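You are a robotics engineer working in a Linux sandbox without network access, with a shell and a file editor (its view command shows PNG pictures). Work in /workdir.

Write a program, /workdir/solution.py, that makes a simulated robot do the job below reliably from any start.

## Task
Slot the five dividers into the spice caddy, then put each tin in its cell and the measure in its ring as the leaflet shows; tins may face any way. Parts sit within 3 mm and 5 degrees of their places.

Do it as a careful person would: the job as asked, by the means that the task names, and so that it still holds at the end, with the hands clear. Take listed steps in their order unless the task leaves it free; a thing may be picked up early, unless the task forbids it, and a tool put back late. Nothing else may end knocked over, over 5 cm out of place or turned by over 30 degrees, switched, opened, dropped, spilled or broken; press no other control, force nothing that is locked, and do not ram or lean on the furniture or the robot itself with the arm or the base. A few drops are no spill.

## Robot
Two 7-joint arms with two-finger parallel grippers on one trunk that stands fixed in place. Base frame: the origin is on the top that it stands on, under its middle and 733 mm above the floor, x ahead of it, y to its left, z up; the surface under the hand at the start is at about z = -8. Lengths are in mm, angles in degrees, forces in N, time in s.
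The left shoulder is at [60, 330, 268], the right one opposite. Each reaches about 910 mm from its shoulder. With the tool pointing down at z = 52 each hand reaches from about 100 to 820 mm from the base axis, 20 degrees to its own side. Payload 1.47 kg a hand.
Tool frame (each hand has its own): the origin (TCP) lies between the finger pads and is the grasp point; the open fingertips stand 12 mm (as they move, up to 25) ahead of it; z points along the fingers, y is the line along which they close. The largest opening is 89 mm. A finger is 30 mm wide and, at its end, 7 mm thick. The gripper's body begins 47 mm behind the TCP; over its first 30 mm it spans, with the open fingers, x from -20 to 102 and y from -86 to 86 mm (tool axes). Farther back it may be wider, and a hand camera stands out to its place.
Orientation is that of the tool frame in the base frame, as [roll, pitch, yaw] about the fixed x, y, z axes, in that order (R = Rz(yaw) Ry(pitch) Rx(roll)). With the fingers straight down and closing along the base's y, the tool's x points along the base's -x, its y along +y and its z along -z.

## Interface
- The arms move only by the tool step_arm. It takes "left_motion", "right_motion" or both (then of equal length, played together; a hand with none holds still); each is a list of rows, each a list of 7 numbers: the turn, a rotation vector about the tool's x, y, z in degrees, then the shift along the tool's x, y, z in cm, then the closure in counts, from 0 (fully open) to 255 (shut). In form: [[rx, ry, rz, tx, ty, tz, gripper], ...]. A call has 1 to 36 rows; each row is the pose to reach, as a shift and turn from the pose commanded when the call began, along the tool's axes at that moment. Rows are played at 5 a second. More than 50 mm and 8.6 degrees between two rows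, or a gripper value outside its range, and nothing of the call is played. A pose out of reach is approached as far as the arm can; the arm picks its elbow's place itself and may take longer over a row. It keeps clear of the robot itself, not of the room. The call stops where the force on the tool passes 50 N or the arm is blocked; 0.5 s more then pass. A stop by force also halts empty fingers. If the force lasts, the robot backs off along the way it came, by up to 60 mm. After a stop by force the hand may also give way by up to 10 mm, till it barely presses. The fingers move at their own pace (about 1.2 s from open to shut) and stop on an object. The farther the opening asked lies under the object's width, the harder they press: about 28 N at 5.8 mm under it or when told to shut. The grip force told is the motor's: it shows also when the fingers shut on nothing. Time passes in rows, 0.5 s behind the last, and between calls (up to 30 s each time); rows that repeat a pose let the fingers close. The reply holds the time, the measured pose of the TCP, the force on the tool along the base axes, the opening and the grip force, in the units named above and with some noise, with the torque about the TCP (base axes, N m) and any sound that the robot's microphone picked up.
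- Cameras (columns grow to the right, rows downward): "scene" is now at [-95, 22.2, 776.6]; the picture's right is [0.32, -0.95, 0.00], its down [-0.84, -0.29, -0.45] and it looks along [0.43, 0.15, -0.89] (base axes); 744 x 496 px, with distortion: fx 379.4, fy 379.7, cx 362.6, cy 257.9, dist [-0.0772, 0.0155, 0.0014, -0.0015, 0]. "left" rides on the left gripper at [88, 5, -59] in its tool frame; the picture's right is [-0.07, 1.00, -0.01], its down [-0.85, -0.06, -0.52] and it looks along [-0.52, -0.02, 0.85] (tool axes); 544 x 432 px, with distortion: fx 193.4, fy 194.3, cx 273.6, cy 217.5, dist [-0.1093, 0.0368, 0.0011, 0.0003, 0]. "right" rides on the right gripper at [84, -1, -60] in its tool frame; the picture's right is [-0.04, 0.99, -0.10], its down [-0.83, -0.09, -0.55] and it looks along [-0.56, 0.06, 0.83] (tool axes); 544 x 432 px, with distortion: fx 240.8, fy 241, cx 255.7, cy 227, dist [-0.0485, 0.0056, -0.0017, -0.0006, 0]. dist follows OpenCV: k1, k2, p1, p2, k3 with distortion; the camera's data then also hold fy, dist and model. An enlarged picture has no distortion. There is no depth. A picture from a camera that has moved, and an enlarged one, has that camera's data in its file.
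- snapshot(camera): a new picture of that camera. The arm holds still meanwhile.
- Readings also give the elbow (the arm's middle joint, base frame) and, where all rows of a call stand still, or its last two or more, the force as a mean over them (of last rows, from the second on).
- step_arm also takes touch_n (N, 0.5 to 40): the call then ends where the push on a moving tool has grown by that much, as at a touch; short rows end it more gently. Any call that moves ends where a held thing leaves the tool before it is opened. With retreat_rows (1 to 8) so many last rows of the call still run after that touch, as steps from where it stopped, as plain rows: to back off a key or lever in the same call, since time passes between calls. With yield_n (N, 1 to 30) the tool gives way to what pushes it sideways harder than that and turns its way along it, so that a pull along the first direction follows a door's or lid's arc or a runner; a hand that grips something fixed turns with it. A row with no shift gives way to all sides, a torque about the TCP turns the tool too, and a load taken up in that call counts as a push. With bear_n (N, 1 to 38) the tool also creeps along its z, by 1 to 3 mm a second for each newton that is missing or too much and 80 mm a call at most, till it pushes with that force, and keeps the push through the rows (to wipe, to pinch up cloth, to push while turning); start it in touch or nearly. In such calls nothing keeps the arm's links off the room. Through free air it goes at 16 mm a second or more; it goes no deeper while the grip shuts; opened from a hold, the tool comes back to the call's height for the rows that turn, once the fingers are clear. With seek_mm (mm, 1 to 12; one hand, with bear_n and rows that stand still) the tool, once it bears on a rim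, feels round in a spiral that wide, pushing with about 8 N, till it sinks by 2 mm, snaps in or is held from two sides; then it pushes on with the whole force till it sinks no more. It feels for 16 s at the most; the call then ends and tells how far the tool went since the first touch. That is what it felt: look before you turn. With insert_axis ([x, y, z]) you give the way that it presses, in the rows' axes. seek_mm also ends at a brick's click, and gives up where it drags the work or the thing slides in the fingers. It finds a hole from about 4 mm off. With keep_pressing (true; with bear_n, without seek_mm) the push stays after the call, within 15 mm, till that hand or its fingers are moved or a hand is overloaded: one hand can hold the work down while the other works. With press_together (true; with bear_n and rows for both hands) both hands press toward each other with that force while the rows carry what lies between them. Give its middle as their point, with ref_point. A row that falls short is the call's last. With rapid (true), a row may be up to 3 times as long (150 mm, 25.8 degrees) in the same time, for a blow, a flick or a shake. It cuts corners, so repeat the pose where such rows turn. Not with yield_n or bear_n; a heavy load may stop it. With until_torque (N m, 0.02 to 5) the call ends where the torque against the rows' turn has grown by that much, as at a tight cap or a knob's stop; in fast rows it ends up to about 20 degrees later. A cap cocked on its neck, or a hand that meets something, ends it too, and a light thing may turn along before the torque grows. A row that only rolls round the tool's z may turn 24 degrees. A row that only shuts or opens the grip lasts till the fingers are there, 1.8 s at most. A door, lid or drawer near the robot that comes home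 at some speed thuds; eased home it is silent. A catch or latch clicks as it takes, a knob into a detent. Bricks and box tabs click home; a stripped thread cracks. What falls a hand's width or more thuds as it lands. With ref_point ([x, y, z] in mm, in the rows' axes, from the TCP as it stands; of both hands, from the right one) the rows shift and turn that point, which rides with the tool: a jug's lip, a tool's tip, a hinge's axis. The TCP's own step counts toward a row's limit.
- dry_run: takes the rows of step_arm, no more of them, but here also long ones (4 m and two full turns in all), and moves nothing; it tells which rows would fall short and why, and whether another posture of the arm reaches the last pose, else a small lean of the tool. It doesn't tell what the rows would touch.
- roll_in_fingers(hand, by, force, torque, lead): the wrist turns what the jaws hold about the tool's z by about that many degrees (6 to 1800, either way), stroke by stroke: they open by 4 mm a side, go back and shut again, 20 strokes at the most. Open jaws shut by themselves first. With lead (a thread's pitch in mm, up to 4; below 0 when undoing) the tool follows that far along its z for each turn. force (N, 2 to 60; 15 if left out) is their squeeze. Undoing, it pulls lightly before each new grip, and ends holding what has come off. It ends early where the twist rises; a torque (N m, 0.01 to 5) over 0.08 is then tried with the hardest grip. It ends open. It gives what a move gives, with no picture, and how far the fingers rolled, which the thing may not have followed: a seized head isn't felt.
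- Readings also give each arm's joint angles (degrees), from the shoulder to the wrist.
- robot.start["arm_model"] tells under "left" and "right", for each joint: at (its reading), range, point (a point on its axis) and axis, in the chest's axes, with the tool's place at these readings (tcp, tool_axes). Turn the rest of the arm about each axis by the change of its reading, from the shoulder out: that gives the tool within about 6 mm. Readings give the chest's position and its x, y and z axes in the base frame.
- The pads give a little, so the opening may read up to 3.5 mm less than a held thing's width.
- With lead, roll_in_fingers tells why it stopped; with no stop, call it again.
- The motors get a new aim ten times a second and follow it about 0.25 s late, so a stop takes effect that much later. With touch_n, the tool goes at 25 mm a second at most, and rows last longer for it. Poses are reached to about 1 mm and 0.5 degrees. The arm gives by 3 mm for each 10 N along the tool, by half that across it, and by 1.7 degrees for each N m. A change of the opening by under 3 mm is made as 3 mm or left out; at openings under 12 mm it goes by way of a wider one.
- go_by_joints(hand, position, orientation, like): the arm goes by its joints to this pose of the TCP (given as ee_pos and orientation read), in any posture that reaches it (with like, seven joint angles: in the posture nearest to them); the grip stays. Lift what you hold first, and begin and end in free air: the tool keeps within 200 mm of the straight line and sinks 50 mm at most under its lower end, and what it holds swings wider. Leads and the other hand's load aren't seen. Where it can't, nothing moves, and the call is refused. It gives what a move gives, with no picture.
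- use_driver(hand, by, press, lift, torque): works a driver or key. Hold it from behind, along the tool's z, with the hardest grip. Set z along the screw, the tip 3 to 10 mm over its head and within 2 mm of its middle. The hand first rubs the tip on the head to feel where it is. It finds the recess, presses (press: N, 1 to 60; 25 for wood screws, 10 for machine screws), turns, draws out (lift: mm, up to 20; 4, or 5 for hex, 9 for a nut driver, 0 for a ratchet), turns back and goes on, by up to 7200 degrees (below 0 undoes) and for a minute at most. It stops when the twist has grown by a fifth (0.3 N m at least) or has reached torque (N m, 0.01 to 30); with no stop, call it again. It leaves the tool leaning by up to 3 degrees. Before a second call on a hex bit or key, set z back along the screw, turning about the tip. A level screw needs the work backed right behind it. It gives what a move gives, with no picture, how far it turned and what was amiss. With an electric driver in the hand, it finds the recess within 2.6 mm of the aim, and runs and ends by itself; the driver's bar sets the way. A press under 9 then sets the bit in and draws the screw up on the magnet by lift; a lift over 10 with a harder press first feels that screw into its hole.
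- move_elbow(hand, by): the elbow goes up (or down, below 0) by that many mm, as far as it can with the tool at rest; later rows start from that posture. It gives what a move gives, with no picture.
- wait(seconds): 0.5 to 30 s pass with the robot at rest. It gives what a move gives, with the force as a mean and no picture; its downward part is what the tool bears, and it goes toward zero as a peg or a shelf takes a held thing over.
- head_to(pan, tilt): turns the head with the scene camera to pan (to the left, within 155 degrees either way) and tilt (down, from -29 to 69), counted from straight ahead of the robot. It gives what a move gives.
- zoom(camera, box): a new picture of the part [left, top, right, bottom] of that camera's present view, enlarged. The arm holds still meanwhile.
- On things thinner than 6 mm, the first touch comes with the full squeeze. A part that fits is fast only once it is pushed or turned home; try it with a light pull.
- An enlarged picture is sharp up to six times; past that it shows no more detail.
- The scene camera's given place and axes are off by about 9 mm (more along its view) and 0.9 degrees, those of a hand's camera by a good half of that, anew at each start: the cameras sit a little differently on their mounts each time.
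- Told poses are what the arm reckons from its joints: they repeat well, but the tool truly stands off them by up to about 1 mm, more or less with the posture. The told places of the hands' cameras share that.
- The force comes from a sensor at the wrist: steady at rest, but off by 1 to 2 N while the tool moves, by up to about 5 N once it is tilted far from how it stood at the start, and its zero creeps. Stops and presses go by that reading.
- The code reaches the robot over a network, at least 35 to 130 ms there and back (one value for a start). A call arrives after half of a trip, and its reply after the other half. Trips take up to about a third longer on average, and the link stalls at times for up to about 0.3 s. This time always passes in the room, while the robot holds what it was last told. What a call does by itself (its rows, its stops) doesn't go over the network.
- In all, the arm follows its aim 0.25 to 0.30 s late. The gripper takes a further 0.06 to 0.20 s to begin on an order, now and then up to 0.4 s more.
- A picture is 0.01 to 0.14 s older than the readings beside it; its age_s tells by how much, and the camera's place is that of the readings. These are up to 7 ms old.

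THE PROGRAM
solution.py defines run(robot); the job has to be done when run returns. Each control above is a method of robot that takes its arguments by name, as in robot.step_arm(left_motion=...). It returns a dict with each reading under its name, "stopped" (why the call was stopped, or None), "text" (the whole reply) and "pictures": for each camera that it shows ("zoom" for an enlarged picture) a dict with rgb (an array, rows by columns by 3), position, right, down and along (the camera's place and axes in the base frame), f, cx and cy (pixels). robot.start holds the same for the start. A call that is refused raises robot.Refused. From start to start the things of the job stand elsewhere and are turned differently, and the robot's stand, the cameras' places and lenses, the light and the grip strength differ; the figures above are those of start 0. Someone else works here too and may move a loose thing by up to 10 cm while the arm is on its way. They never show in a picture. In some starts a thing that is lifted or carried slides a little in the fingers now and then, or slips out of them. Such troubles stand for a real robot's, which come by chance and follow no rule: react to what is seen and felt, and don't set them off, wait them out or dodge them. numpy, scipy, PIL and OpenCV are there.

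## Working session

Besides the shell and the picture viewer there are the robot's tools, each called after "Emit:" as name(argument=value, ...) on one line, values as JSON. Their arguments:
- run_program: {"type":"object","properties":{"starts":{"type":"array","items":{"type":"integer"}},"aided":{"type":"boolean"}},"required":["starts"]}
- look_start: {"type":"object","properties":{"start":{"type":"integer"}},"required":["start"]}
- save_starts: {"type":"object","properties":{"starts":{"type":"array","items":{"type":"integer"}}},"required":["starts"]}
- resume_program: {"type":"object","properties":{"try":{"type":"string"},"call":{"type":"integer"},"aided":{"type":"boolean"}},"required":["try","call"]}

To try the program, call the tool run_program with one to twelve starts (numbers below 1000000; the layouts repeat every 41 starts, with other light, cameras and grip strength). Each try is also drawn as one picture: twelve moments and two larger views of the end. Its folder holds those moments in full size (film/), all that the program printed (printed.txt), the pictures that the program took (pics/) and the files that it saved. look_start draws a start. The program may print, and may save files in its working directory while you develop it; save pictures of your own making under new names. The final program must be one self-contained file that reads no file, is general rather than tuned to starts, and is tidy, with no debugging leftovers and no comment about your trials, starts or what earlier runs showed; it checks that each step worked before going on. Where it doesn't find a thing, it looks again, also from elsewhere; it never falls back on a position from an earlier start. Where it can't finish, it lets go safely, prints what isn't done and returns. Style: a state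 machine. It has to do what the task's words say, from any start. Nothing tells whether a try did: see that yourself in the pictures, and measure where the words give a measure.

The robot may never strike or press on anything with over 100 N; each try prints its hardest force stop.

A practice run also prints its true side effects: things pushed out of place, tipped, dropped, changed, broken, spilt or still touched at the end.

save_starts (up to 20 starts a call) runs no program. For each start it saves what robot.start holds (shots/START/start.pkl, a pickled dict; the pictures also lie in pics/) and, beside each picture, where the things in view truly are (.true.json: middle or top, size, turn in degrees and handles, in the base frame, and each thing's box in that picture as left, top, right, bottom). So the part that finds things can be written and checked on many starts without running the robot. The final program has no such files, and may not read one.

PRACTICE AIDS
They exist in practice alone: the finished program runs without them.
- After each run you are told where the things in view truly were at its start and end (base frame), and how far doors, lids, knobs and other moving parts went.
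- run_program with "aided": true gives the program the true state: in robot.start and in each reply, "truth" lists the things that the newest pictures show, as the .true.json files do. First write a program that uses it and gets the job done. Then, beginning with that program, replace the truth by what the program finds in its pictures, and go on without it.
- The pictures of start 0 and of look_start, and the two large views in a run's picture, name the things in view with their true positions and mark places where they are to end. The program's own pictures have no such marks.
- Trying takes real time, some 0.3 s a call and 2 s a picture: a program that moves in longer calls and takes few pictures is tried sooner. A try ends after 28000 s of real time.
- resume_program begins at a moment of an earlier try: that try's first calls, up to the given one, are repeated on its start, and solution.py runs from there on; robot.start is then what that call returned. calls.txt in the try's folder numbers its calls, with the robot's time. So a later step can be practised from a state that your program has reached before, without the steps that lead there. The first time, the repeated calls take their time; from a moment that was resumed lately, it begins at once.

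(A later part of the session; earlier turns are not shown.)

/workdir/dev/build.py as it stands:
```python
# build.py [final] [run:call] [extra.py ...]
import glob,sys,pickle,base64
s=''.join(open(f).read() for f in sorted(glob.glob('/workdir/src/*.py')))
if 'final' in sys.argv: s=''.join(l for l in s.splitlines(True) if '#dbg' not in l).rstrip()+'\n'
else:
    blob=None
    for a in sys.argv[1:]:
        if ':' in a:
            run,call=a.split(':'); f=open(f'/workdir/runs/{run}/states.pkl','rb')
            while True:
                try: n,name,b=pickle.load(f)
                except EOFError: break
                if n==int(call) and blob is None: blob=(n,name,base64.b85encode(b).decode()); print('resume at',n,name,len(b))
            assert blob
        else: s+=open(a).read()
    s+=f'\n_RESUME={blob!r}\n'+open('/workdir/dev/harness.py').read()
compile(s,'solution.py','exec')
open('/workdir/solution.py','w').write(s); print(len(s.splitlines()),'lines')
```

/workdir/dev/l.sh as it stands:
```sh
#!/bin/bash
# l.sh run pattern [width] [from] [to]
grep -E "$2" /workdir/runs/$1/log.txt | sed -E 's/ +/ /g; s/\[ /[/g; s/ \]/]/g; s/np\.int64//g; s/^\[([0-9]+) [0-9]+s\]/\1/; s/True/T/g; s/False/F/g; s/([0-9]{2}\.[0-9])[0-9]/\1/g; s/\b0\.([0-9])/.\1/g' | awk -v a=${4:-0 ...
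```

Emit:
resume_program(try="026_start25", call=215)

```text
start 25: the program ran to its end; ended at 604 s after 178 calls; force stops 0; side effects: none; picture: runs/032_start25/film.png
truly, at the start (base frame, mm): bamboo spice caddy middle [562.0, -143.0, -159.0], turned -6.0 degrees; long caddy divider middle [495.0, -531.0, -160.0], turned -15.0 degrees; long caddy divider middle [506.0, -489.0, -160.0], turned -15.0 degrees; short caddy divider middle [518.0, -447.0, -160.0], turned -15.0 degrees; short caddy divider middle [529.0, -405.0, -160.0], turned -15.0 degrees; short caddy divider middle [540.0, -363.0, -160.0], turned -15.0 degrees; caraway tin middle [568.0, 110.0, -146.0], turned -124.0 degrees; cayenne tin middle [646.0, 258.0, -146.0], turned 139.0 degrees; cinnamon tin middle [440.0, 110.0, -146.0], turned -3.0 degrees; fennel tin middle [444.0, 300.0, -146.0], turned -26.0 degrees; garlic tin middle [644.0, 85.0, -146.0], turned -97.0 degrees; juniper tin middle [449.0, 183.0, -146.0], turned 57.0 degrees; nigella tin middle [782.0, 304.0, -150.0], turned -148.0 degrees; oregano tin middle [509.0, 110.0, -146.0], turned 155.0 degrees; paprika tin middle [762.0, 162.0, -150.0], turned 24.0 degrees; poppy tin middle [574.0, 269.0, -146.0], turned 172.0 degrees
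truly, at the end (base frame, mm): bamboo spice caddy middle [563.0, -142.0, -159.0], turned -5.0 degrees; long caddy divider middle [547.0, -111.0, -154.0], turned -5.0 degrees; long caddy divider middle [541.0, -169.0, -154.0], turned -5.0 degrees; short caddy divider middle [601.0, -146.0, -154.0], turned 85.0 degrees; short caddy divider middle [544.0, -140.0, -154.0], turned 85.0 degrees; short caddy divider middle [486.0, -134.0, -154.0], turned 85.0 degrees; caraway tin middle [568.0, 110.0, -146.0], turned -124.0 degrees; cayenne tin middle [646.0, 258.0, -146.0], turned 139.0 degrees; cinnamon tin middle [440.0, 110.0, -146.0], turned -3.0 degrees; fennel tin middle [444.0, 300.0, -146.0], turned -26.0 degrees; garlic tin middle [644.0, 85.0, -146.0], turned -97.0 degrees; juniper tin middle [449.0, 183.0, -146.0], turned 57.0 degrees; nigella tin middle [782.0, 304.0, -150.0], turned -148.0 degrees; oregano tin middle [509.0, 110.0, -146.0], turned 155.0 degrees; paprika tin middle [762.0, 162.0, -150.0], turned 24.0 degrees; poppy tin middle [574.0, 269.0, -146.0], turned 172.0 degrees
Not done: tin 1 of row 1, tin 2 of row 1, tin 3 of row 1, tin 4 of row 1, tin 1 of row 2, tin 2 of row 2, tin
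```

```bash
cd /workdir && dev/l.sh 032_start25 "PLAN|dip|slide|TROUBLE|pressed|down|handover" 170
```

```text
215 PLAN long divider spot right 5.9 F [620.1 -496.5 -149.3 -15.0 -0. -0.] [500. 0. 31.8 60. -25. 20.]
237 handover 6.0 27.2 [.5 .7 1.1] [.8 -1.2 -.7] [-.25 .07 -.4 .14 -.02 -.2]
250 dip -2 0 3 T [0. .4 .1] [.05 .01 .01]
251 dip -2 0 6 T [0. .1 -.1] [.01 -.01 -.01]
252 slide 2.5 T [-3.6 -.2 -2.1] [.1 .06 -.08]
253 set_down 
259 down [-1.11 .33 -.18 0. .1 -.1]
264 pressed -.25 [.3 -.4 1.2]
266 PLAN short divider short divider 3 right 2.19 T [516.3 -446.7 -139.1 -14.9 .7 -0.] [600.8 -146.5 -133.1 84.4 0. -0.]
290 dip -2 0 3 T [-.1 .2 -.1] [.05 -.03 -0.]
291 dip -2 0 6 T [-.1 .3 0.] [.04 -.08 .01]
292 slide 2.5 T [-4.8 -1. -1.8] [.06 -.03 -.1]
293 set_down 
300 down [-.27 .43 .39 .12 .2 -0.]
305 pressed .62 [.3 .1 .9]
307 PLAN short divider short divider 2 right 1.14 T [528.2 -405.0 -139.7 -15.2 .23 0.] [543.3 -141.6 -133.7 84.3 0. -0.]
328 dip -2 0 3 T [-2.2 -1.7 -4.4] [.06 .27 -.16]
331 dip .5 0 3 T [-1.9 -1.7 -4.4] [.07 .3 -.18]
334 dip -4.5 0 3 T [-0. -0. -.1] [-0. -0. -.01]
335 dip -4.5 0 6 T [-.1 -.4 -1.9] [.04 .08 -.02]
338 dip -2 1.5 3 T [-0. -.2 -.2] [.02 -.02 -.02]
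339 dip -2 1.5 6 T [.1 -.1 -.2] [.01 -.03 -.02]
340 slide 2.5 T [-.7 -0. .3] [.03 -.08 -.02]
341 set_down 
344 down [.35 .17 -.03 -.03 .4 0.]
349 pressed .6 [.2 -.3 .6]
351 PLAN short divider short divider 1 right 1.12 T [539.8 -363.0 -139.8 -15.3 .58 0.] [486.0 -135.4 -133.7 84.6 0. -0.]
372 dip -2 0 3 T [.4 -.1 .1] [-.03 -.05 -.01]
373 dip -2 0 6 T [.3 -0. .3] [-.01 -.05 -.02]
374 slide 2.5 T [.1 .1 -.1] [-.03 -.02 -.01]
375 slide 4 T [.1 -0. .1] [-.01 -.01 -.02]
376 slide 5.5 T [-.2 -.1 0.] [-.02 0. -.02]
377 slide 7 T [-3.3 -.5 -1.1] [-.01 0. -.05]
378 set_down 
384 down [-.47 .81 -.19 -.13 .3 -.1]
389 pressed .44 [.2 -.3 .5]
```

```bash
cd /workdir && cat src/30_arm.py src/70_looking.py
```

```text
# ---------------------------------------------------------------- arms

WIDEST = 88.8
TWIST_LIMIT, SWING_LIMIT = 132.0, 119.0
TOUCH, PUSH = 3.0, 8.0
SLIDE, CLIP_PLAY = 9.0, 3.0


def tip_lead(opening):
    """How far the fingertips stand ahead of the TCP."""
    return np.sqrt(55.0 ** 2 - (opening / 2 - 9.5) ** 2) - 30.0


def hand_boxes(opening):
    """The hand as boxes (low corner, high corner) in the tool frame; the camera comes last."""
    tip, inner = tip_lead(opening), opening / 2
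    finger = [((-15, inner, tip - 38), (15, inner + 7, tip)),
              ((-13, inner, tip - 40), (13, inner + 13, tip - 8)),
              ((-14, inner, tip - 52), (14, inner + 24, tip - 39)),
              ((-12, min(inner + 4, 28), -85), (12, 48 + 0.86 * inner, tip - 52))]
    mirrored = [((a[0], -b[1], a[2]), (b[0], -a[1], b[2])) for a, b in finger]
    body = [((-24, -50, -70), (24, 50, -44)), ((-50, -52, -150), (34, 52, -66)),
            ((-45, -45, -260), (45, 45, -150)), ((30, -22, -115), (106, 22, -50))]
    return np.array(finger + mirrored + body, float)


def loaded_boxes(opening, load):
    if load is None:
        return hand_boxes(opening)
    points = load.surface()
    pieces = np.array_split(points[np.argsort(points[:, 0])], 3)
    return np.r_[hand_boxes(opening), [(piece.min(0), piece.max(0)) for piece in pieces]]


def box_corners(box, margin=0.0):
    return np.array(list(itertools.product(*zip(box[0] - margin, box[1] + margin))))


def clearance(poses, boxes, points):
    """For each pose, the least distance between the points and boxes that ride with the tool."""
    middle, half = boxes.mean(1), (boxes[:, 1] - boxes[:, 0]) / 2
    low, high = boxes[:, 0].min(0) - 40, boxes[:, 1].max(0) + 40
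    least = np.full(len(poses), 40.0)
    for i, (pose, axes) in enumerate(zip(poses, axes_of(poses))):
        local = (points - pose[:3]) @ axes
        local = local[np.all((local > low) & (local < high), 1)]
        if len(local):
            out = np.abs(local[:, None] - middle) - half
            least[i] = min(40.0, np.min(norm(np.maximum(out, 0)) + np.minimum(out.max(-1), 0)))
    return least


def lowest(poses, boxes):
    corners = np.concatenate([box_corners(box) for box in boxes])
    return np.asarray(poses)[..., 2] + (axes_of(poses)[..., 2, :] @ corners.T).min(-1)


def subdivide(start, path, shift, turn):
    """The poses along a path, no farther apart than the given shift and turn."""
    poses = []
    for goal in path:
        change = goal - start
        count = int(max(1, np.ceil(norm(change[:3]) / shift), np.ceil(np.abs(change[3:]).sum() / turn)))
        poses += [start + change * k / count for k in range(1, count + 1)]
        start = goal
    return np.array(poses)


class Kinematics:
    """Postures of one arm with its elbow up."""

    def __init__(self, start, side):
        model = start["arm_model"][side]
        chest, turn = np.array(start["chest position"]), np.array(start["chest axes"])
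        self.at = np.array(model["at"])
        self.points = np.array(model["point"]) @ turn + chest
        self.axes = unit(np.array(model["axis"]) @ turn)
        self.tcp = np.array(model["tcp"]) @ turn + chest
        self.tool = Rotation.from_matrix((np.array(model["tool_axes"]) @ turn).T).as_matrix()
        self.limits = np.array(model["range"]).T + [[2], [-2]]
        self.limits[0, [1, 3]] = -52, 28
        self.shoulder = self.points[0]

    def forward(self, joints):
        """Joint places, joint axes, TCPs and tool axes for many sets of joint angles."""
        turn, shift = np.tile(np.eye(3), (len(joints), 1, 1)), np.zeros((len(joints), 3))
        places, axes = [], []
        for point, axis, angles in zip(self.points, self.axes, np.radians(joints - self.at).T):
            places.append(turn @ point + shift)
            axes.append(turn @ axis)
            turn = turn @ Rotation.from_rotvec(angles[:, None] * axis).as_matrix()
            shift = places[-1] - turn @ point
        return np.stack(places, 1), np.stack(axes, 1), turn @ self.tcp + shift, turn @ self.tool

    def poses(self, joints):
        return pose_from(*self.forward(joints)[2:])

    def solve(self, poses):
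        """Joint angles for many poses, and which of the poses they reach."""
        poses = np.asarray(poses)
        goal, sense = axes_of(poses), np.sign(self.axes[0, 2])
        outward = bearing(poses[:, :3] - self.shoulder)
        twist = wrap(poses[:, 3] - outward)
        joints = np.zeros((len(poses), 7)) + [0, 15, 0, 110, 0, 55, 0]
        joints[:, 0], joints[:, 6] = sense * outward, -sense * twist
        freedom = np.array([1, 1, 0.05, 1, 1, 1, 1])
        for _ in range(30):
            places, axes, tcp, tool = self.forward(joints)
            miss = np.c_[poses[:, :3] - tcp, 200 * Rotation.from_matrix(goal @ tool.transpose(0, 2, 1)).as_rotvec()]
            if np.abs(miss).max() < 0.05:
                break
            rates = np.concatenate([np.cross(axes, tcp[:, None] - places), 200 * axes], 2) * freedom[:, None]
            damping = (10 + 40 * norm(miss))[:, None, None] * np.eye(7)
            step = np.linalg.solve(rates @ rates.transpose(0, 2, 1) + damping, rates @ miss[..., None])
            step = np.degrees(step[..., 0]) * freedom
            joints = np.clip(joints + step / np.maximum(1, np.abs(step).max(1) / 15)[:, None], *self.limits)
        return joints, (norm(miss) < 1.0) & (np.abs(joints[:, 6]) < 165)

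    def spare(self, joints):
        """By how much each posture stays within the range in which the arm works well."""
        return np.c_[joints - self.limits[0], self.limits[1] - joints,
                     [SWING_LIMIT, TWIST_LIMIT] - np.abs(joints[:, [0, 6]])].min(1)

    def balls(self, joints):
        """Middles and radii of balls that enclose the arm from its elbow to its wrist."""
        places, axes, _, _ = self.forward(joints)
        elbow, wrist = places[:, 3], places[:, 5]
        back = axes[:, 4] * np.sign(np.sum(axes[:, 4] * (elbow - wrist), 1))[:, None]
        middles = [elbow, places[:, 6]] + [wrist + back * k for k in (0, 60, 120, 180, 240, 300)]
        return np.stack(middles, 1), np.array([90.0, 50, 70, 70, 60, 55, 55, 60])


class Arm:
    """One arm with its gripper and camera. It keeps track of the pose last commanded."""

    def __init__(self, robot, side):
        self.robot, self.side = robot, side
        self.kinematics = Kinematics(robot.start, side)
        self.zero = np.zeros((2, 3))
        self.read(robot.start)
        self.aim = self.pose.copy()
        self.closure = 0.0
        self.mount, self.tint, self.drift = np.zeros(6), np.ones(3), np.zeros(3)
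        self.unreached = np.zeros((0, 6))
        self.lens = View(robot.start["pictures"][side])
        self.lens_place = (self.lens.place - self.pose[:3]) @ axes_of(self.pose)
        self.lens_axes = axes_of(self.pose).T @ self.lens.axes
        self.load = None

    def read(self, reply):
        def reading(name):
            return np.array(reply[f"{self.side}_{name}"], float)

        axes = Rotation.from_euler("xyz", reading("orientation"), degrees=True).as_matrix()
        self.pose = self.unwound(pose_from(reading("ee_pos"), axes))
        self.force, self.moment = reading("wrist_force") - self.zero[0], reading("moment") - self.zero[1]
        self.opening, self.joints = float(reading("grip_width")), reading("joint angles")
        self.stopped = reply.get("stopped")

    def outward(self, point):
        return bearing(np.asarray(point)[..., :3] - self.kinematics.shoulder)

    def twist(self, pose):
        return wrap(np.asarray(pose)[..., 3] - self.outward(pose))

    def unwound(self, pose):
        """The same pose, with its yaw counted so that the wrist never turns through its stop."""
        pose = np.array(pose, float)
        pose[..., 3] = self.outward(pose) + self.twist(pose)
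        return pose

    def rows(self, poses):
        start = axes_of(self.aim)
        turns = Rotation.from_matrix(start.T @ axes_of(poses)).as_rotvec(degrees=True)
        return np.c_[turns, (poses[:, :3] - self.aim[:3]) @ start / 10, np.full(len(poses), self.closure)].tolist()

    def follow(self, path, pace=40.0, **options):
        """Moves along the path at pace mm a row. Returns whether it came to its end unstopped."""
        poses = subdivide(self.aim, self.unwound(path), pace, 7.5)
        poses = np.r_[poses, poses[-1:]]
        for part in np.array_split(poses, (len(poses) + 21) // 22):
            self.read(self.robot.step_arm(**{f"{self.side}_motion": self.rows(part)}, **options))
            if self.stopped:
                log("  stopped", self.side, self.stopped[:150], self.pose, self.force)  #dbg
                line = subdivide(self.aim, np.r_[[self.aim], part], 0.1, 0.1)
                self.aim = self.pose + np.clip(min(line - self.pose, key=norm), -0.7, 0.7)
                break
            self.aim = part[-1]
        if norm(self.pose - self.aim) > 8:
            log("  FELL SHORT", self.side, self.aim, self.pose, self.joints)  #dbg
            self.aim = self.pose.copy()
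            return False
        return not self.stopped

    def move(self, *path, pace=40.0):
        if not self.follow(path, pace):
            raise Trouble(f"the {self.side} arm did not get where it was sent")

    def feel_down(self, height, doubt, push=TOUCH):
        """Lowers the TCP gently to about that height. Returns where it touched, or None."""
        for z, pace in ((height + doubt, 3.0), (height - doubt, 1.0)):
            if z < self.aim[2] and not self.follow([at_height(self.aim, z)], pace, touch_n=push):
                return self.pose[2]
        return None

    def tare(self):
        """Takes the present force and moment as those of a hand that touches nothing."""
        self.rest()
        self.zero = self.zero + np.array([self.force, self.moment])
        self.force, self.moment = np.zeros((2, 3))

    def caught(self):
        """Whether something holds the load up."""
        return bool(self.stopped) or self.force[2] > 1.5 or norm(self.moment[:2]) > 0.22

    def jiggle(self, goal, radius):
        """Goes to a pose close by, in two level loops."""
        start = self.aim
        loops = [shifted(start + share * (self.unwound(goal) - start), radius * heading(720 * share))
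                 for share in np.arange(0, 1, 1 / 12)]
        self.follow(loops + [goal], 1.5 + radius / 3, touch_n=PUSH)

    def give_way(self):
        """Yields to what pushes the load sideways or twists it."""
        if norm(self.force[:2]) > 1.5 or abs(self.moment[2]) > 0.15:
            self.move(self.aim + np.r_[0.4 * np.clip(self.force[:2], -4, 4), 0, np.clip(2 * self.moment[2], -1, 1), 0, 0])

    def work_down(self, height, slip, doubt=2.0):
        """Lowers the load till it stands firm. Returns whether the TCP is then at about that height.

        Where it catches higher up than the doubt allows, it is jiggled. If it then still stands
        firm, it may have slid down in the fingers, by slip at the most.
        """
        radius = 0.0
        for _ in range(24):
            log("   work", radius, not self.stopped, self.pose[2] - height, (self.force @ axes_of(self.pose)).round(1), self.moment @ axes_of(self.pose))  #dbg
            above, step = self.pose[2] - height, 3 if radius else 8
            if (self.stopped or self.force[2] > PUSH) and above < (slip if radius else doubt):
                return True
            radius = radius + 1.8 if self.caught() and above > doubt else 0.0
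            if above < -SLIDE or radius > 6:
                return 0 < above < slip
            self.give_way()
            if radius:
                self.jiggle(shifted(self.aim, (-1 if self.force[2] > 1.5 else -2.5) * UP), radius)
            else:
                self.follow([shifted(self.aim, -step * UP)], 1.5, touch_n=PUSH)
        return False

    def ease_down(self, height):
        """Lowers the load in short steps till it stands. Returns whether the TCP is then at about that height."""
        while not self.caught() and self.aim[2] > height - SLIDE:
            self.follow([shifted(self.aim, -1.5 * UP)])
            log("   ease", self.pose[2] - height, (self.force @ axes_of(self.pose)).round(1))  #dbg
        return self.caught() and self.pose[2] < height + SLIDE

    def swing(self, pose, joints):
        """Goes to the pose by the joints. Returns False if the robot finds no way."""
        angles = Rotation.from_matrix(axes_of(pose)).as_euler("xyz", degrees=True)
        try:
            self.read(self.robot.go_by_joints(hand=self.side, position=pose[:3].tolist(),
                                              orientation=angles.tolist(), like=joints.tolist()))
        except self.robot.Refused:
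            return False
        self.aim = self.unwound(pose)
        if self.stopped or norm(self.pose - self.aim) > 5:
            log("  swing stopped", self.stopped, self.pose, self.aim)  #dbg
            self.aim = self.pose.copy()
            raise Trouble(f"the {self.side} arm was stopped on its way")
        if np.abs(self.joints - joints).max() > 10: log("  POSTURE", self.joints, joints)  #dbg
        return True

    def sweep(self, pose, joints):
        """Swings with all joints in step. The robot keeps to that way only if it bulges little, so it goes by halves."""
        halfway = (self.joints + joints) / 2
        middle = self.kinematics.poses(halfway[None])[0]
        bulge = middle[:3] - (self.pose[:3] + pose[:3]) / 2
        if norm(bulge) < 140 and bulge[2] > -35 or norm(self.pose[:3] - pose[:3]) < 100:
            return self.swing(pose, joints)
        return self.sweep(middle, halfway) and self.sweep(pose, joints)

    def bar(self, pose):
        self.unreached = np.r_[self.unreached, [self.unwound(pose)]]

    def barred(self, poses):
        """Which of the poses lie close to one to which there was no way."""
        return np.any(norm(self.unwound(poses)[:, None] - self.unreached) < 20, 1)

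    def boxes(self):
        return loaded_boxes(self.opening, self.load)

    def carried(self):
        """The load, which is kept in the tool's frame, as it hangs in the room."""
        axes = axes_of(self.pose)
        return self.load.put(self.pose[:3] + axes @ self.load.place, axes @ self.load.axes)

    def note_load(self, part):
        axes = axes_of(self.pose)
        self.load = part.put((part.place - self.pose[:3]) @ axes, axes.T @ part.axes)

    def has(self, hold):
        """Whether the shut fingers stand as far apart as they should with that hold."""
        return max(hold.span - 4.5, 1.0) < self.opening < hold.span + 2

    def grip(self, opening):
        closure = float(np.clip((WIDEST - opening) / WIDEST * 255, 0, 255))
        if closure != self.closure:
            self.closure = closure
            self.read(self.robot.step_arm(**{f"{self.side}_motion": self.rows(np.array([self.aim] * 2))}))

    def let_go(self):
        """Opens the fingers round the load, once they no longer press it down."""
        if self.force[2] > TOUCH:
            self.move(shifted(self.aim, 0.25 * min(self.force[2], 12) * UP))
        self.grip(self.load.opening)
        self.load = None

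    def rest(self):
        self.read(self.robot.wait(seconds=0.5))

    def camera_at(self, pose):
        """The view, without a new picture, that the hand's camera has at a pose."""
        view = copy.copy(self.lens)
        view.told_place = pose[:3] + axes_of(pose) @ self.lens_place
        view.told_axes = axes_of(pose) @ self.lens_axes
        view.remount(self.mount)
        return view

    def previews(self, poses):
        """Such views for many poses, with the fingers and their load masked."""
        free = self.without_hand(self.camera_at(self.pose)).without([self.carried()] if self.load else []).free
        for pose in poses:
            view = self.camera_at(pose)
            view.free = free
            yield view

    def camera_pose(self, place, yaw, tilt):
        """The pose that puts the hand's camera at a place."""
        pose = make_pose(place, yaw, tilt)
        return shifted(pose, -axes_of(pose) @ self.lens_place)

    def look(self, points=None):
        """A picture, enlarged round the points where they fill only a part of it."""
        picture = None
        if points is not None:
            size = np.array(self.lens.rgb.shape[1::-1], float)
            pixels = np.clip(self.camera_at(self.pose).project(np.reshape(points, (-1, 3))), 0, size)
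            low, high = pixels.min(0), pixels.max(0)
            share = max(np.max((high - low) / size), 1 / 6)
            if share < 0.85:
                low = np.clip((low + high - share * size) / 2, 0, size * (1 - share))
                box = np.floor(np.r_[low, low + share * size]).tolist()
                picture = self.robot.zoom(camera=self.side, box=box)["pictures"]["zoom"]
        if picture is None:
            picture = self.robot.snapshot(camera=self.side)["pictures"][self.side]
        return self.without_hand(View(picture, self.mount, self.tint))

    def without_hand(self, view):
        view, margin = view.without([]), 2.0 if self.mount.any() else 6.0
        for box in hand_boxes(self.opening)[:-2]:
            view.hide(self.pose[:3] + np.maximum(box_corners(box, margin), [-99, -99, -85]) @ axes_of(self.pose).T)
        return view


# ---------------------------------------------------------------- keeping track of things

MOUNT_SPREAD = 5, 5, 5, 0.6, 0.6, 0.6
WOOD = np.array([200.0, 165.0, 100.0])
SCAN_REACH = 370.0
KINDS = LongDivider, ShortDivider, Tin, Measure
SEARCHES = ((Tin, standing_guesses, 0), (Measure, standing_guesses, 0), (Divider, upright_guesses, 3),
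            (Tin, lying_guesses, 0), (Measure, lying_guesses, 0),
            (Divider, upright_guesses, Caddy.HEIGHT - Caddy.DEPTH), (Divider, upright_guesses, Caddy.HEIGHT - 3),
            (LongDivider, flat_guesses, 0), (ShortDivider, flat_guesses, 0))


def plausible(room, part):
    """Whether a part can rest where it seems to, and is not a picture or a piece of the caddy."""
    caddy, (x, y, _) = room.caddy, room.leaflet.local(part.middle)
    if abs(x) < Leaflet.HALF and y > 0 or not -7 < part.foot[2] - room.table < 45:
        return False
    if apart(room.nearest_arm(part.middle).kinematics.shoulder, part.middle) < 75:
        return False
    if isinstance(part, Divider):
        in_wall = caddy.covers(part.middle, 3) and not caddy.covers(part.middle, -14)
        return part.lies or not in_wall or part.foot[2] > caddy.place[2] - 6
    if apart(part.place, caddy.world(Caddy.RING)) < 20 and part.place[2] < caddy.place[2] + 3:
        return False
    return not 30 < part.lean < 60 or caddy.covers(part.middle, 20)


def feel_floor(room, arm):
    """The height of the empty caddy's floor as the shut fingers feel it, or None if it is out of their reach."""
    floor, boxes = room.caddy.world(-Caddy.DEPTH * UP), hand_boxes(0)
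    outward = arm.outward(floor)
    poses = np.array([make_pose(floor - back * heading(outward), outward + twist, tilt)
                      for tilt, twist, back in itertools.product((0, 12, -12, 24), (0, 60, -60), (0, 50, -50))])
    poses[:, 2] += floor[2] - lowest(poses, boxes)
    poses = poses[room.usable(arm, poses, boxes) & (clearance(poses, boxes, room.caddy.surface()) > 10)]
    arm.grip(0)
    if not len(poses) or not room.travel_to_any(arm, hover(room, poses, boxes)):
        return None
    above = arm.aim
    lead = above[2] - lowest(above, boxes)
    touched = arm.feel_down(floor[2] + lead, 6)
    log("floor", arm.pose, touched and touched - lead - floor[2], arm.force)  #dbg
    arm.move(above)
    return None if touched is None or touched > floor[2] + lead + 6 else touched - lead


def places_to_search(room):
    """Groups of points on the work top: first both sides of the caddy, then next to parts of which some are lacking."""
    def around(*offsets):
        return [room.caddy.place + room.leaflet.axes @ [x, y, 0] for x, y in offsets]

    yield sorted(around((-340, -10), (340, -10)), key=lambda place: -place[1])
    fellows = [part.middle for kind in filter(room.lacks, KINDS) for part in room.loose(kind)] or [room.caddy.place]
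    others = around((-340, 170), (340, 170), (-360, -240), (360, -240), (0, -90), (-650, 0), (650, 0))
    yield from ([place] for place in sorted(others, key=lambda place: apart(place, np.mean(fellows, 0))))


def scan(room, middle, turn):
    """Looks at the work top round a point from three sides, and takes stock there."""
    arm, ground = room.nearest_arm(middle), at_height(middle, room.table)
    points = Patch(ground + 40 * UP, 260, 40).points
    arm.grip(WIDEST)
    views = [room.watch(arm, ground + 380 * UP + 130 * heading(arm.outward(middle) + turn + side), points)
             for side in (-120, 0, 120)]
    return take_stock(room, list(filter(None, views)), ground) if any(views) else []


def look_closely(room, arm, part, sides):
    """Enlarged pictures of a part, from above it and that far to its side."""
    arm.grip(WIDEST)
    sideways = heading(90 + (part.yaw if isinstance(part, Divider) else arm.outward(part.middle)))
    views = [room.watch(arm, part.middle + 200 * UP + side * sideways, part.surroundings(), 4) for side in sides]
    return list(filter(None, views))


def is_new(room, part):
    return plausible(room, part) and not any(part.overlaps(other) for other in room.parts + room.seated())


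def take_stock(room, views, ground):
    """Replaces what is known of the parts round a point. Returns the fits that the pictures leave in doubt."""
    def in_sight(part):
        points = (part.core()[:, None] + 20 * spokes(8)).reshape(-1, 3)
        counts = np.sum([view.sample(points)[1] for view in views], 0)
        return counts.all() and counts.mean() > min(1.5, len(views) - 0.5) and apart(part.middle, ground) < SCAN_REACH

    gone = [part for part in room.parts if in_sight(part) and not room.confirm(part, views)]
    room.parts, doubts = room.without(gone).parts, [(part, 0.6) for part in gone]
    for kind, guess, rise in SEARCHES:
        guesses = guess(kind, views, ground + rise * UP, SCAN_REACH, room.caddy.scale) if room.lacks(kind) else []
        for ways in itertools.islice((ways for ways in guesses if is_new(room, ways[0])), 40):
            part, share = max((room.locate(way, views) for way in likeliest(ways, views)), key=lambda fit: fit[1])
            if share > 0.5: log("   found", part.name, part.middle, part.lean, share, is_new(room, part))  #dbg
            if share > 0.72 and in_sight(part) and not room.astray(part) and is_new(room, part):
                room.parts.append(part)
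            else:
                doubts.append((part, share))
    log("scanned", ground, len(views), [len(room.loose(kind)) for kind in KINDS])  #dbg
    return doubts


def settle(room, doubts):
    """Takes a closer look at the best of the doubtful fits, as long as parts of their kind are lacking."""
    doubts = (part for part, share in sorted(doubts, key=lambda fit: -fit[1])
              if share > 0.45 and room.lacks(type(part)) and is_new(room, part))
    for doubt in itertools.islice(doubts, 6):
        part, share = room.locate(doubt, look_closely(room, room.nearest_arm(doubt.middle), doubt, (-60, 60)))
        log("   second look", part.name, part.middle, part.lean, share, is_new(room, part))  #dbg
        if share > 0.68 and is_new(room, part):
            room.parts.append(part)


def fit_caddy(room, view, hiding, guess=None):
    """Fits the caddy to a picture in which some things hide parts of it. Returns whether it fits."""
    view = view.without(hiding + room.seated(Cylinder))
    caddy, share = (guess or room.caddy).fitted([view], [8, 8, 1, 0, 0, 3], (8, 4, 2, 1.5))
    log("   caddy", room.caddy.local(caddy.place), wrap(caddy.yaw - room.caddy.yaw), share, caddy.sides_borne_out(view))  #dbg
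    if share > 0.55 and min(caddy.sides_borne_out(view)) >= 8:
        room.move_caddy(caddy)
    return room.caddy is caddy


def examine(room, arm, seat, yaw):
    """The tin or the measure that stands in a seat, as seen from right above it, or None."""
    room.overlook(arm, seat.part(room.caddy).place, yaw, 200)
    if not fit_caddy(room, room.look(arm, room.caddy.corners(25)), [seat.part(room.caddy)]):
        raise Trouble("the caddy is not where it was")
    placed = seat.part(room.caddy)
    seen, share = room.locate(placed, [arm.look(placed.surroundings())])
    seen.colour = seat.colour
    log("   CHECK", seat.name, (seen.place - placed.place) @ room.caddy.axes, seen.lean, share, arm.drift)  #dbg
    return seen if share > 0.5 and abs(seen.place - placed.place)[2] < 8 else None


def relocate_caddy(room, arm):
    """Looks for the caddy from high above, as it may have been moved."""
    former = room.caddy
    for turn in (0, 60, -60):
        room.overlook(arm, former.place, arm.outward(former.place) + turn, 330)
        hiding = [arm.carried()] if arm.load else []
        view = room.look(arm, former.corners(110))
        if fit_caddy(room, view, hiding):
            return
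        guess = find_caddy([view.without(hiding)], former.place, 320, former.scale)
        guess.axes = turn_by(UP * (former.yaw + wrap(guess.yaw - former.yaw, 180)))
        log("   caddy sought", guess.place, guess.yaw)  #dbg
        if fit_caddy(room, view, hiding, guess):
            return
    raise Trouble("the caddy is not to be found")
```

```bash
cd /workdir && python3 dev/build.py && cp -r src dev/old/src_033
```

```text
2423 lines
```

Emit:
run_program(starts=[87,88,52,55,58,59])

```text
start 87: the program ran to its end; ended at 1025 s after 753 calls; force stops 0; side effects: none; picture: runs/033_start87/film.png
truly, at the start (base frame, mm): bamboo spice caddy middle [332.0, 133.0, 17.0], turned -7.0 degrees; long caddy divider middle [456.0, 562.0, 16.0], turned 176.0 degrees; long caddy divider middle [450.0, 522.0, 16.0], turned -179.0 degrees; short caddy divider middle [470.0, 462.0, 16.0], turned 0.0 degrees; short caddy divider middle [441.0, 421.0, 16.0], turned -175.0 degrees; short caddy divider middle [445.0, 356.0, 16.0], turned -179.0 degrees; caraway tin middle [302.0, -156.0, 30.0], turned 6.0 degrees; cayenne tin middle [232.0, -53.0, 30.0], turned 66.0 degrees; cinnamon tin middle [398.0, -255.0, 30.0], turned 116.0 degrees; fennel tin middle [170.0, -235.0, 30.0], turned 124.0 degrees; garlic tin middle [436.0, -211.0, 30.0], turned -54.0 degrees; juniper tin middle [125.0, -54.0, 26.0], turned -149.0 degrees; nigella tin middle [184.0, -151.0, 30.0], turned 78.0 degrees; oregano tin middle [359.0, -92.0, 30.0], turned 156.0 degrees; paprika tin middle [340.0, -271.0, 30.0], turned 85.0 degrees; poppy tin middle [440.0, -140.0, 30.0], turned -166.0 degrees
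truly, at the end (base frame, mm): bamboo spice caddy middle [332.0, 133.0, 17.0], turned -7.0 degrees; long caddy divider middle [316.0, 166.0, 22.0], turned 173.0 degrees; long caddy divider middle [308.0, 104.0, 22.0], turned 173.0 degrees; short caddy divider middle [250.0, 142.0, 22.0], turned -97.0 degrees; short caddy divider middle [312.0, 134.0, 22.0], turned 83.0 degrees; short caddy divider middle [374.0, 127.0, 22.0], turned 84.0 degrees; caraway tin middle [226.0, 207.0, 37.0], turned -53.0 degrees; cayenne tin middle [288.0, 201.0, 37.0], turned 37.0 degrees; cinnamon tin middle [351.0, 193.0, 37.0], turned 124.0 degrees; fennel tin middle [412.0, 186.0, 37.0], turned -123.0 degrees; garlic tin middle [219.0, 146.0, 37.0], turned -54.0 degrees; juniper tin middle [281.0, 139.0, 37.0], turned 175.0 degrees; nigella tin middle [344.0, 132.0, 37.0], turned 56.0 degrees; oregano tin middle [405.0, 124.0, 37.0], turned 157.0 degrees; paprika tin middle [212.0, 84.0, 37.0], turned 100.0 degrees; poppy tin middle [274.0, 78.0, 37.0], turned -164.0 degrees
The caddy is complete.

start 88: the program ran to its end; ended at 1032 s after 747 calls; force stops 0; side effects: none; picture: runs/033_start88/film.png
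truly, at the start (base frame, mm): bamboo spice caddy middle [355.0, 191.0, 15.0], turned 70.0 degrees; long caddy divider middle [486.0, 612.0, 14.0], turned 167.0 degrees; long caddy divider middle [476.0, 568.0, 14.0], turned 167.0 degrees; short caddy divider middle [466.0, 524.0, 14.0], turned 167.0 degrees; short caddy divider middle [461.0, 496.0, 14.0], turned 166.0 degrees; short caddy divider middle [446.0, 435.0, 14.0], turned 0.0 degrees; caraway tin middle [219.0, -102.0, 28.0], turned -98.0 degrees; cayenne tin middle [408.0, -41.0, 28.0], turned 147.0 degrees; cinnamon tin middle [351.0, -129.0, 28.0], turned 171.0 degrees; fennel tin middle [343.0, -228.0, 28.0], turned 129.0 degrees; garlic tin middle [199.0, -176.0, 28.0], turned 1.0 degrees; juniper tin middle [409.0, -238.0, 28.0], turned -20.0 degrees; nigella tin middle [432.0, -126.0, 28.0], turned -74.0 degrees; oregano tin middle [349.0, -33.0, 28.0], turned -80.0 degrees; paprika tin middle [107.0, -12.0, 24.0], turned 142.0 degrees; poppy tin middle [273.0, -191.0, 28.0], turned -135.0 degrees
truly, at the end (base frame, mm): bamboo spice caddy middle [355.0, 190.0, 15.0], turned 70.0 degrees; long caddy divider middle [319.0, 182.0, 20.0], turned 70.0 degrees; long caddy divider middle [376.0, 161.0, 20.0], turned 70.0 degrees; short caddy divider middle [348.0, 172.0, 20.0], turned 160.0 degrees; short caddy divider middle [369.0, 228.0, 20.0], turned 160.0 degrees; short caddy divider middle [327.0, 115.0, 20.0], turned -20.0 degrees; caraway tin middle [259.0, 109.0, 34.0], turned -96.0 degrees; cayenne tin middle [280.0, 165.0, 34.0], turned -158.0 degrees; cinnamon tin middle [302.0, 222.0, 34.0], turned -158.0 degrees; fennel tin middle [323.0, 278.0, 34.0], turned 169.0 degrees; garlic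 tin middle [317.0, 87.0, 34.0], turned -79.0 degrees; juniper tin middle [337.0, 144.0, 34.0], turned -11.0 degrees; nigella tin middle [358.0, 200.0, 34.0], turned -79.0 degrees; oregano tin middle [380.0, 257.0, 34.0], turned -116.0 degrees; paprika tin middle [373.0, 66.0, 34.0], turned 167.0 degrees; poppy tin middle [394.0, 123.0, 34.0], turned -132.0 degrees
The caddy is complete.

start 52: the program ran to its end; ended at 1659 s after 1121 calls; force stops 0; side effects: none; picture: runs/033_start52/film.png
truly, at the start (base frame, mm): bamboo spice caddy middle [299.0, 148.0, 11.0], turned -70.0 degrees; long caddy divider middle [254.0, 542.0, 10.0], turned -166.0 degrees; long caddy divider middle [265.0, 487.0, 10.0], turned -167.0 degrees; short caddy divider middle [275.0, 461.0, 10.0], turned -166.0 degrees; short caddy divider middle [286.0, 420.0, 10.0], turned -166.0 degrees; short caddy divider middle [308.0, 388.0, 10.0], turned -170.0 degrees; caraway tin middle [445.0, -296.0, 24.0], turned -46.0 degrees; cayenne tin middle [343.0, -303.0, 24.0], turned -150.0 degrees; cinnamon tin middle [283.0, -303.0, 24.0], turned -13.0 degrees; fennel tin middle [76.0, -192.0, 20.0], turned -49.0 degrees; garlic tin middle [430.0, -137.0, 24.0], turned 29.0 degrees; juniper tin middle [514.0, -136.0, 24.0], turned 86.0 degrees; nigella tin middle [257.0, -223.0, 24.0], turned -142.0 degrees; oregano tin middle [333.0, -165.0, 24.0], turned -133.0 degrees; paprika tin middle [180.0, -197.0, 20.0], turned -80.0 degrees; poppy tin middle [373.0, -240.0, 24.0], turned -179.0 degrees
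truly, at the end (base frame, mm): bamboo spice caddy middle [300.0, 148.0, 11.0], turned -70.0 degrees; long caddy divider middle [320.0, 175.0, 16.0], turned 110.0 degrees; long caddy divider middle [267.0, 155.0, 16.0], turned 110.0 degrees; short caddy divider middle [275.0, 217.0, 16.0], turned -160.0 degrees; short caddy divider middle [294.0, 165.0, 16.0], turned -160.0 degrees; short caddy divider middle [313.0, 113.0, 16.0], turned -160.0 degrees; caraway tin middle [317.0, 263.0, 29.0], turned 12.0 degrees; cayenne tin middle [336.0, 211.0, 29.0], turned -85.0 degrees; cinnamon tin middle [355.0, 159.0, 29.0], turned 60.0 degrees; fennel tin middle [376.0, 106.0, 29.0], turned -148.0 degrees; garlic tin middle [265.0, 244.0, 29.0], turned 94.0 degrees; juniper tin middle [284.0, 191.0, 29.0], turned 137.0 degrees; nigella tin middle [297.0, 142.0, 29.0], turned -103.0 degrees; oregano tin middle [318.0, 88.0, 34.0], turned -171.0 degrees; paprika tin middle [213.0, 224.0, 29.0], turned -96.0 degrees; poppy tin middle [231.0, 171.0, 29.0], turned -128.0 degrees
Giving up: the measure did not go down into its place.
Not done: measure

start 55: the program ran to its end; ended at 1023 s after 753 calls; force stops 0; side effects: none; picture: runs/033_start55/film.png
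truly, at the start (base frame, mm): bamboo spice caddy middle [570.0, -163.0, -156.0], turned 154.0 degrees; long caddy divider middle [491.0, -606.0, -157.0], turned 11.0 degrees; long caddy divider middle [482.0, -560.0, -157.0], turned 22.0 degrees; short caddy divider middle [473.0, -515.0, -157.0], turned 11.0 degrees; short caddy divider middle [481.0, -489.0, -157.0], turned 11.0 degrees; short caddy divider middle [447.0, -429.0, -157.0], turned 23.0 degrees; caraway tin middle [572.0, 160.0, -143.0], turned 155.0 degrees; cayenne tin middle [436.0, 74.0, -143.0], turned 88.0 degrees; cinnamon tin middle [645.0, 205.0, -143.0], turned 152.0 degrees; fennel tin middle [416.0, 139.0, -143.0], turned -125.0 degrees; garlic tin middle [504.0, 115.0, -143.0], turned 48.0 degrees; juniper tin middle [506.0, 202.0, -143.0], turned 4.0 degrees; nigella tin middle [762.0, 204.0, -147.0], turned 58.0 degrees; oregano tin middle [437.0, 204.0, -143.0], turned -124.0 degrees; paprika tin middle [573.0, 244.0, -143.0], turned -156.0 degrees; poppy tin middle [539.0, 36.0, -143.0], turned -6.0 degrees
truly, at the end (base frame, mm): bamboo spice caddy middle [571.0, -163.0, -156.0], turned 154.0 degrees; long caddy divider middle [602.0, -144.0, -151.0], turned -26.0 degrees; long caddy divider middle [576.0, -199.0, -151.0], turned -26.0 degrees; short caddy divider middle [589.0, -171.0, -151.0], turned 64.0 degrees; short caddy divider middle [534.0, -145.0, -151.0], turned 64.0 degrees; short caddy divider middle [644.0, -198.0, -151.0], turned 64.0 degrees; caraway tin middle [646.0, -266.0, -137.0], turned 114.0 degrees; cayenne tin middle [591.0, -240.0, -137.0], turned 25.0 degrees; cinnamon tin middle [536.0, -215.0, -137.0], turned 119.0 degrees; fennel tin middle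 [479.0, -188.0, -137.0], turned -105.0 degrees; garlic tin middle [672.0, -212.0, -137.0], turned 30.0 degrees; juniper tin middle [616.0, -185.0, -137.0], turned -14.0 degrees; nigella tin middle [562.0, -158.0, -137.0], turned -5.0 degrees; oregano tin middle [506.0, -132.0, -137.0], turned -180.0 degrees; paprika tin middle [698.0, -156.0, -137.0], turned -159.0 degrees; poppy tin middle [644.0, -129.0, -137.0], turned -24.0 degrees
The caddy is complete.

start 58: the program ran to its end; ended at 1062 s after 772 calls; force stops 0; side effects: none; picture: runs/033_start58/film.png
truly, at the start (base frame, mm): bamboo spice caddy middle [545.0, -24.0, -162.0], turned 95.0 degrees; long caddy divider middle [644.0, -464.0, -163.0], turned 4.0 degrees; long caddy divider middle [637.0, -416.0, -163.0], turned 9.0 degrees; short caddy divider middle [638.0, -372.0, -163.0], turned 9.0 degrees; short caddy divider middle [653.0, -329.0, -163.0], turned 0.0 degrees; short caddy divider middle [631.0, -292.0, -163.0], turned 4.0 degrees; caraway tin middle [503.0, 388.0, -150.0], turned 157.0 degrees; cayenne tin middle [428.0, 391.0, -150.0], turned 76.0 degrees; cinnamon tin middle [629.0, 307.0, -150.0], turned -77.0 degrees; fennel tin middle [796.0, 238.0, -154.0], turned -135.0 degrees; garlic tin middle [669.0, 393.0, -150.0], turned -146.0 degrees; juniper tin middle [437.0, 284.0, -150.0], turned 35.0 degrees; nigella tin middle [583.0, 237.0, -150.0], turned -19.0 degrees; oregano tin middle [491.0, 304.0, -150.0], turned 176.0 degrees; paprika tin middle [525.0, 232.0, -150.0], turned -13.0 degrees; poppy tin middle [457.0, 232.0, -150.0], turned -27.0 degrees
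truly, at the end (base frame, mm): bamboo spice caddy middle [546.0, -23.0, -162.0], turned 95.0 degrees; long caddy divider middle [576.0, -39.0, -157.0], turned 94.0 degrees; long caddy divider middle [519.0, -44.0, -157.0], turned 95.0 degrees; short caddy divider middle [553.0, -99.0, -157.0], turned 5.0 degrees; short caddy divider middle [543.0, 16.0, -157.0], turned 5.0 degrees; short caddy divider middle [548.0, -42.0, -157.0], turned 5.0 degrees; caraway tin middle [498.0, -133.0, -144.0], turned 98.0 degrees; cayenne tin middle [492.0, -76.0, -144.0], turned 13.0 degrees; cinnamon tin middle [488.0, -18.0, -144.0], turned -125.0 degrees; fennel tin middle [483.0, 39.0, -144.0], turned 177.0 degrees; garlic tin middle [555.0, -128.0, -144.0], turned -179.0 degrees; juniper tin middle [549.0, -71.0, -144.0], turned 114.0 degrees; nigella tin middle [608.0, -66.0, -144.0], turned -60.0 degrees; oregano tin middle [541.0, 44.0, -144.0], turned 143.0 degrees; paprika tin middle [613.0, -124.0, -144.0], turned -31.0 degrees; poppy tin middle [545.0, -13.0, -144.0], turned -52.0 degrees
The caddy is complete.

start 59: the program ran to its end; ended at 1174 s after 884 calls; force stops 0; side effects: none; picture: runs/033_start59/film.png
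truly, at the start (base frame, mm): bamboo spice caddy middle [506.0, -56.0, -161.0], turned 93.0 degrees; long caddy divider middle [503.0, -511.0, -162.0], turned -5.0 degrees; long caddy divider middle [506.0, -450.0, -162.0], turned 163.0 degrees; short caddy divider middle [511.0, -410.0, -162.0], turned -10.0 degrees; short caddy divider middle [531.0, -360.0, -162.0], turned 163.0 degrees; short caddy divider middle [517.0, -311.0, -162.0], turned -5.0 degrees; caraway tin middle [374.0, 178.0, -148.0], turned -146.0 degrees; cayenne tin middle [680.0, 155.0, -151.0], turned 73.0 degrees; cinnamon tin middle [538.0, 278.0, -148.0], turned 30.0 degrees; fennel tin middle [603.0, 301.0, -148.0], turned -35.0 degrees; garlic tin middle [407.0, 333.0, -148.0], turned -151.0 degrees; juniper tin middle [387.0, 244.0, -148.0], turned 161.0 degrees; nigella tin middle [732.0, 402.0, -151.0], turned -101.0 degrees; oregano tin middle [456.0, 182.0, -148.0], turned 4.0 degrees; paprika tin middle [710.0, 287.0, -151.0], turned 116.0 degrees; poppy tin middle [585.0, 178.0, -148.0], turned -140.0 degrees
truly, at the end (base frame, mm): bamboo spice caddy middle [506.0, -56.0, -161.0], turned 93.0 degrees; long caddy divider middle [477.0, -77.0, -156.0], turned 93.0 degrees; long caddy divider middle [539.0, -74.0, -156.0], turned -87.0 degrees; short caddy divider middle [505.0, -13.0, -156.0], turned 3.0 degrees; short caddy divider middle [512.0, -137.0, -156.0], turned -177.0 degrees; short caddy divider middle [508.0, -76.0, -156.0], turned 3.0 degrees; caraway tin middle [452.0, -172.0, -141.0], turned 172.0 degrees; cayenne tin middle [448.0, -111.0, -141.0], turned 39.0 degrees; cinnamon tin middle [444.0, -49.0, -141.0], turned -12.0 degrees; fennel tin middle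 [441.0, 14.0, -141.0], turned -83.0 degrees; garlic tin middle [514.0, -170.0, -141.0], turned -168.0 degrees; juniper tin middle [510.0, -106.0, -141.0], turned 131.0 degrees; nigella tin middle [506.0, -44.0, -141.0], turned -150.0 degrees; oregano tin middle [503.0, 17.0, -141.0], turned 7.0 degrees; paprika tin middle [576.0, -165.0, -141.0], turned 108.0 degrees; poppy tin middle [573.0, -105.0, -141.0], turned -169.0 degrees
The caddy is complete.
```

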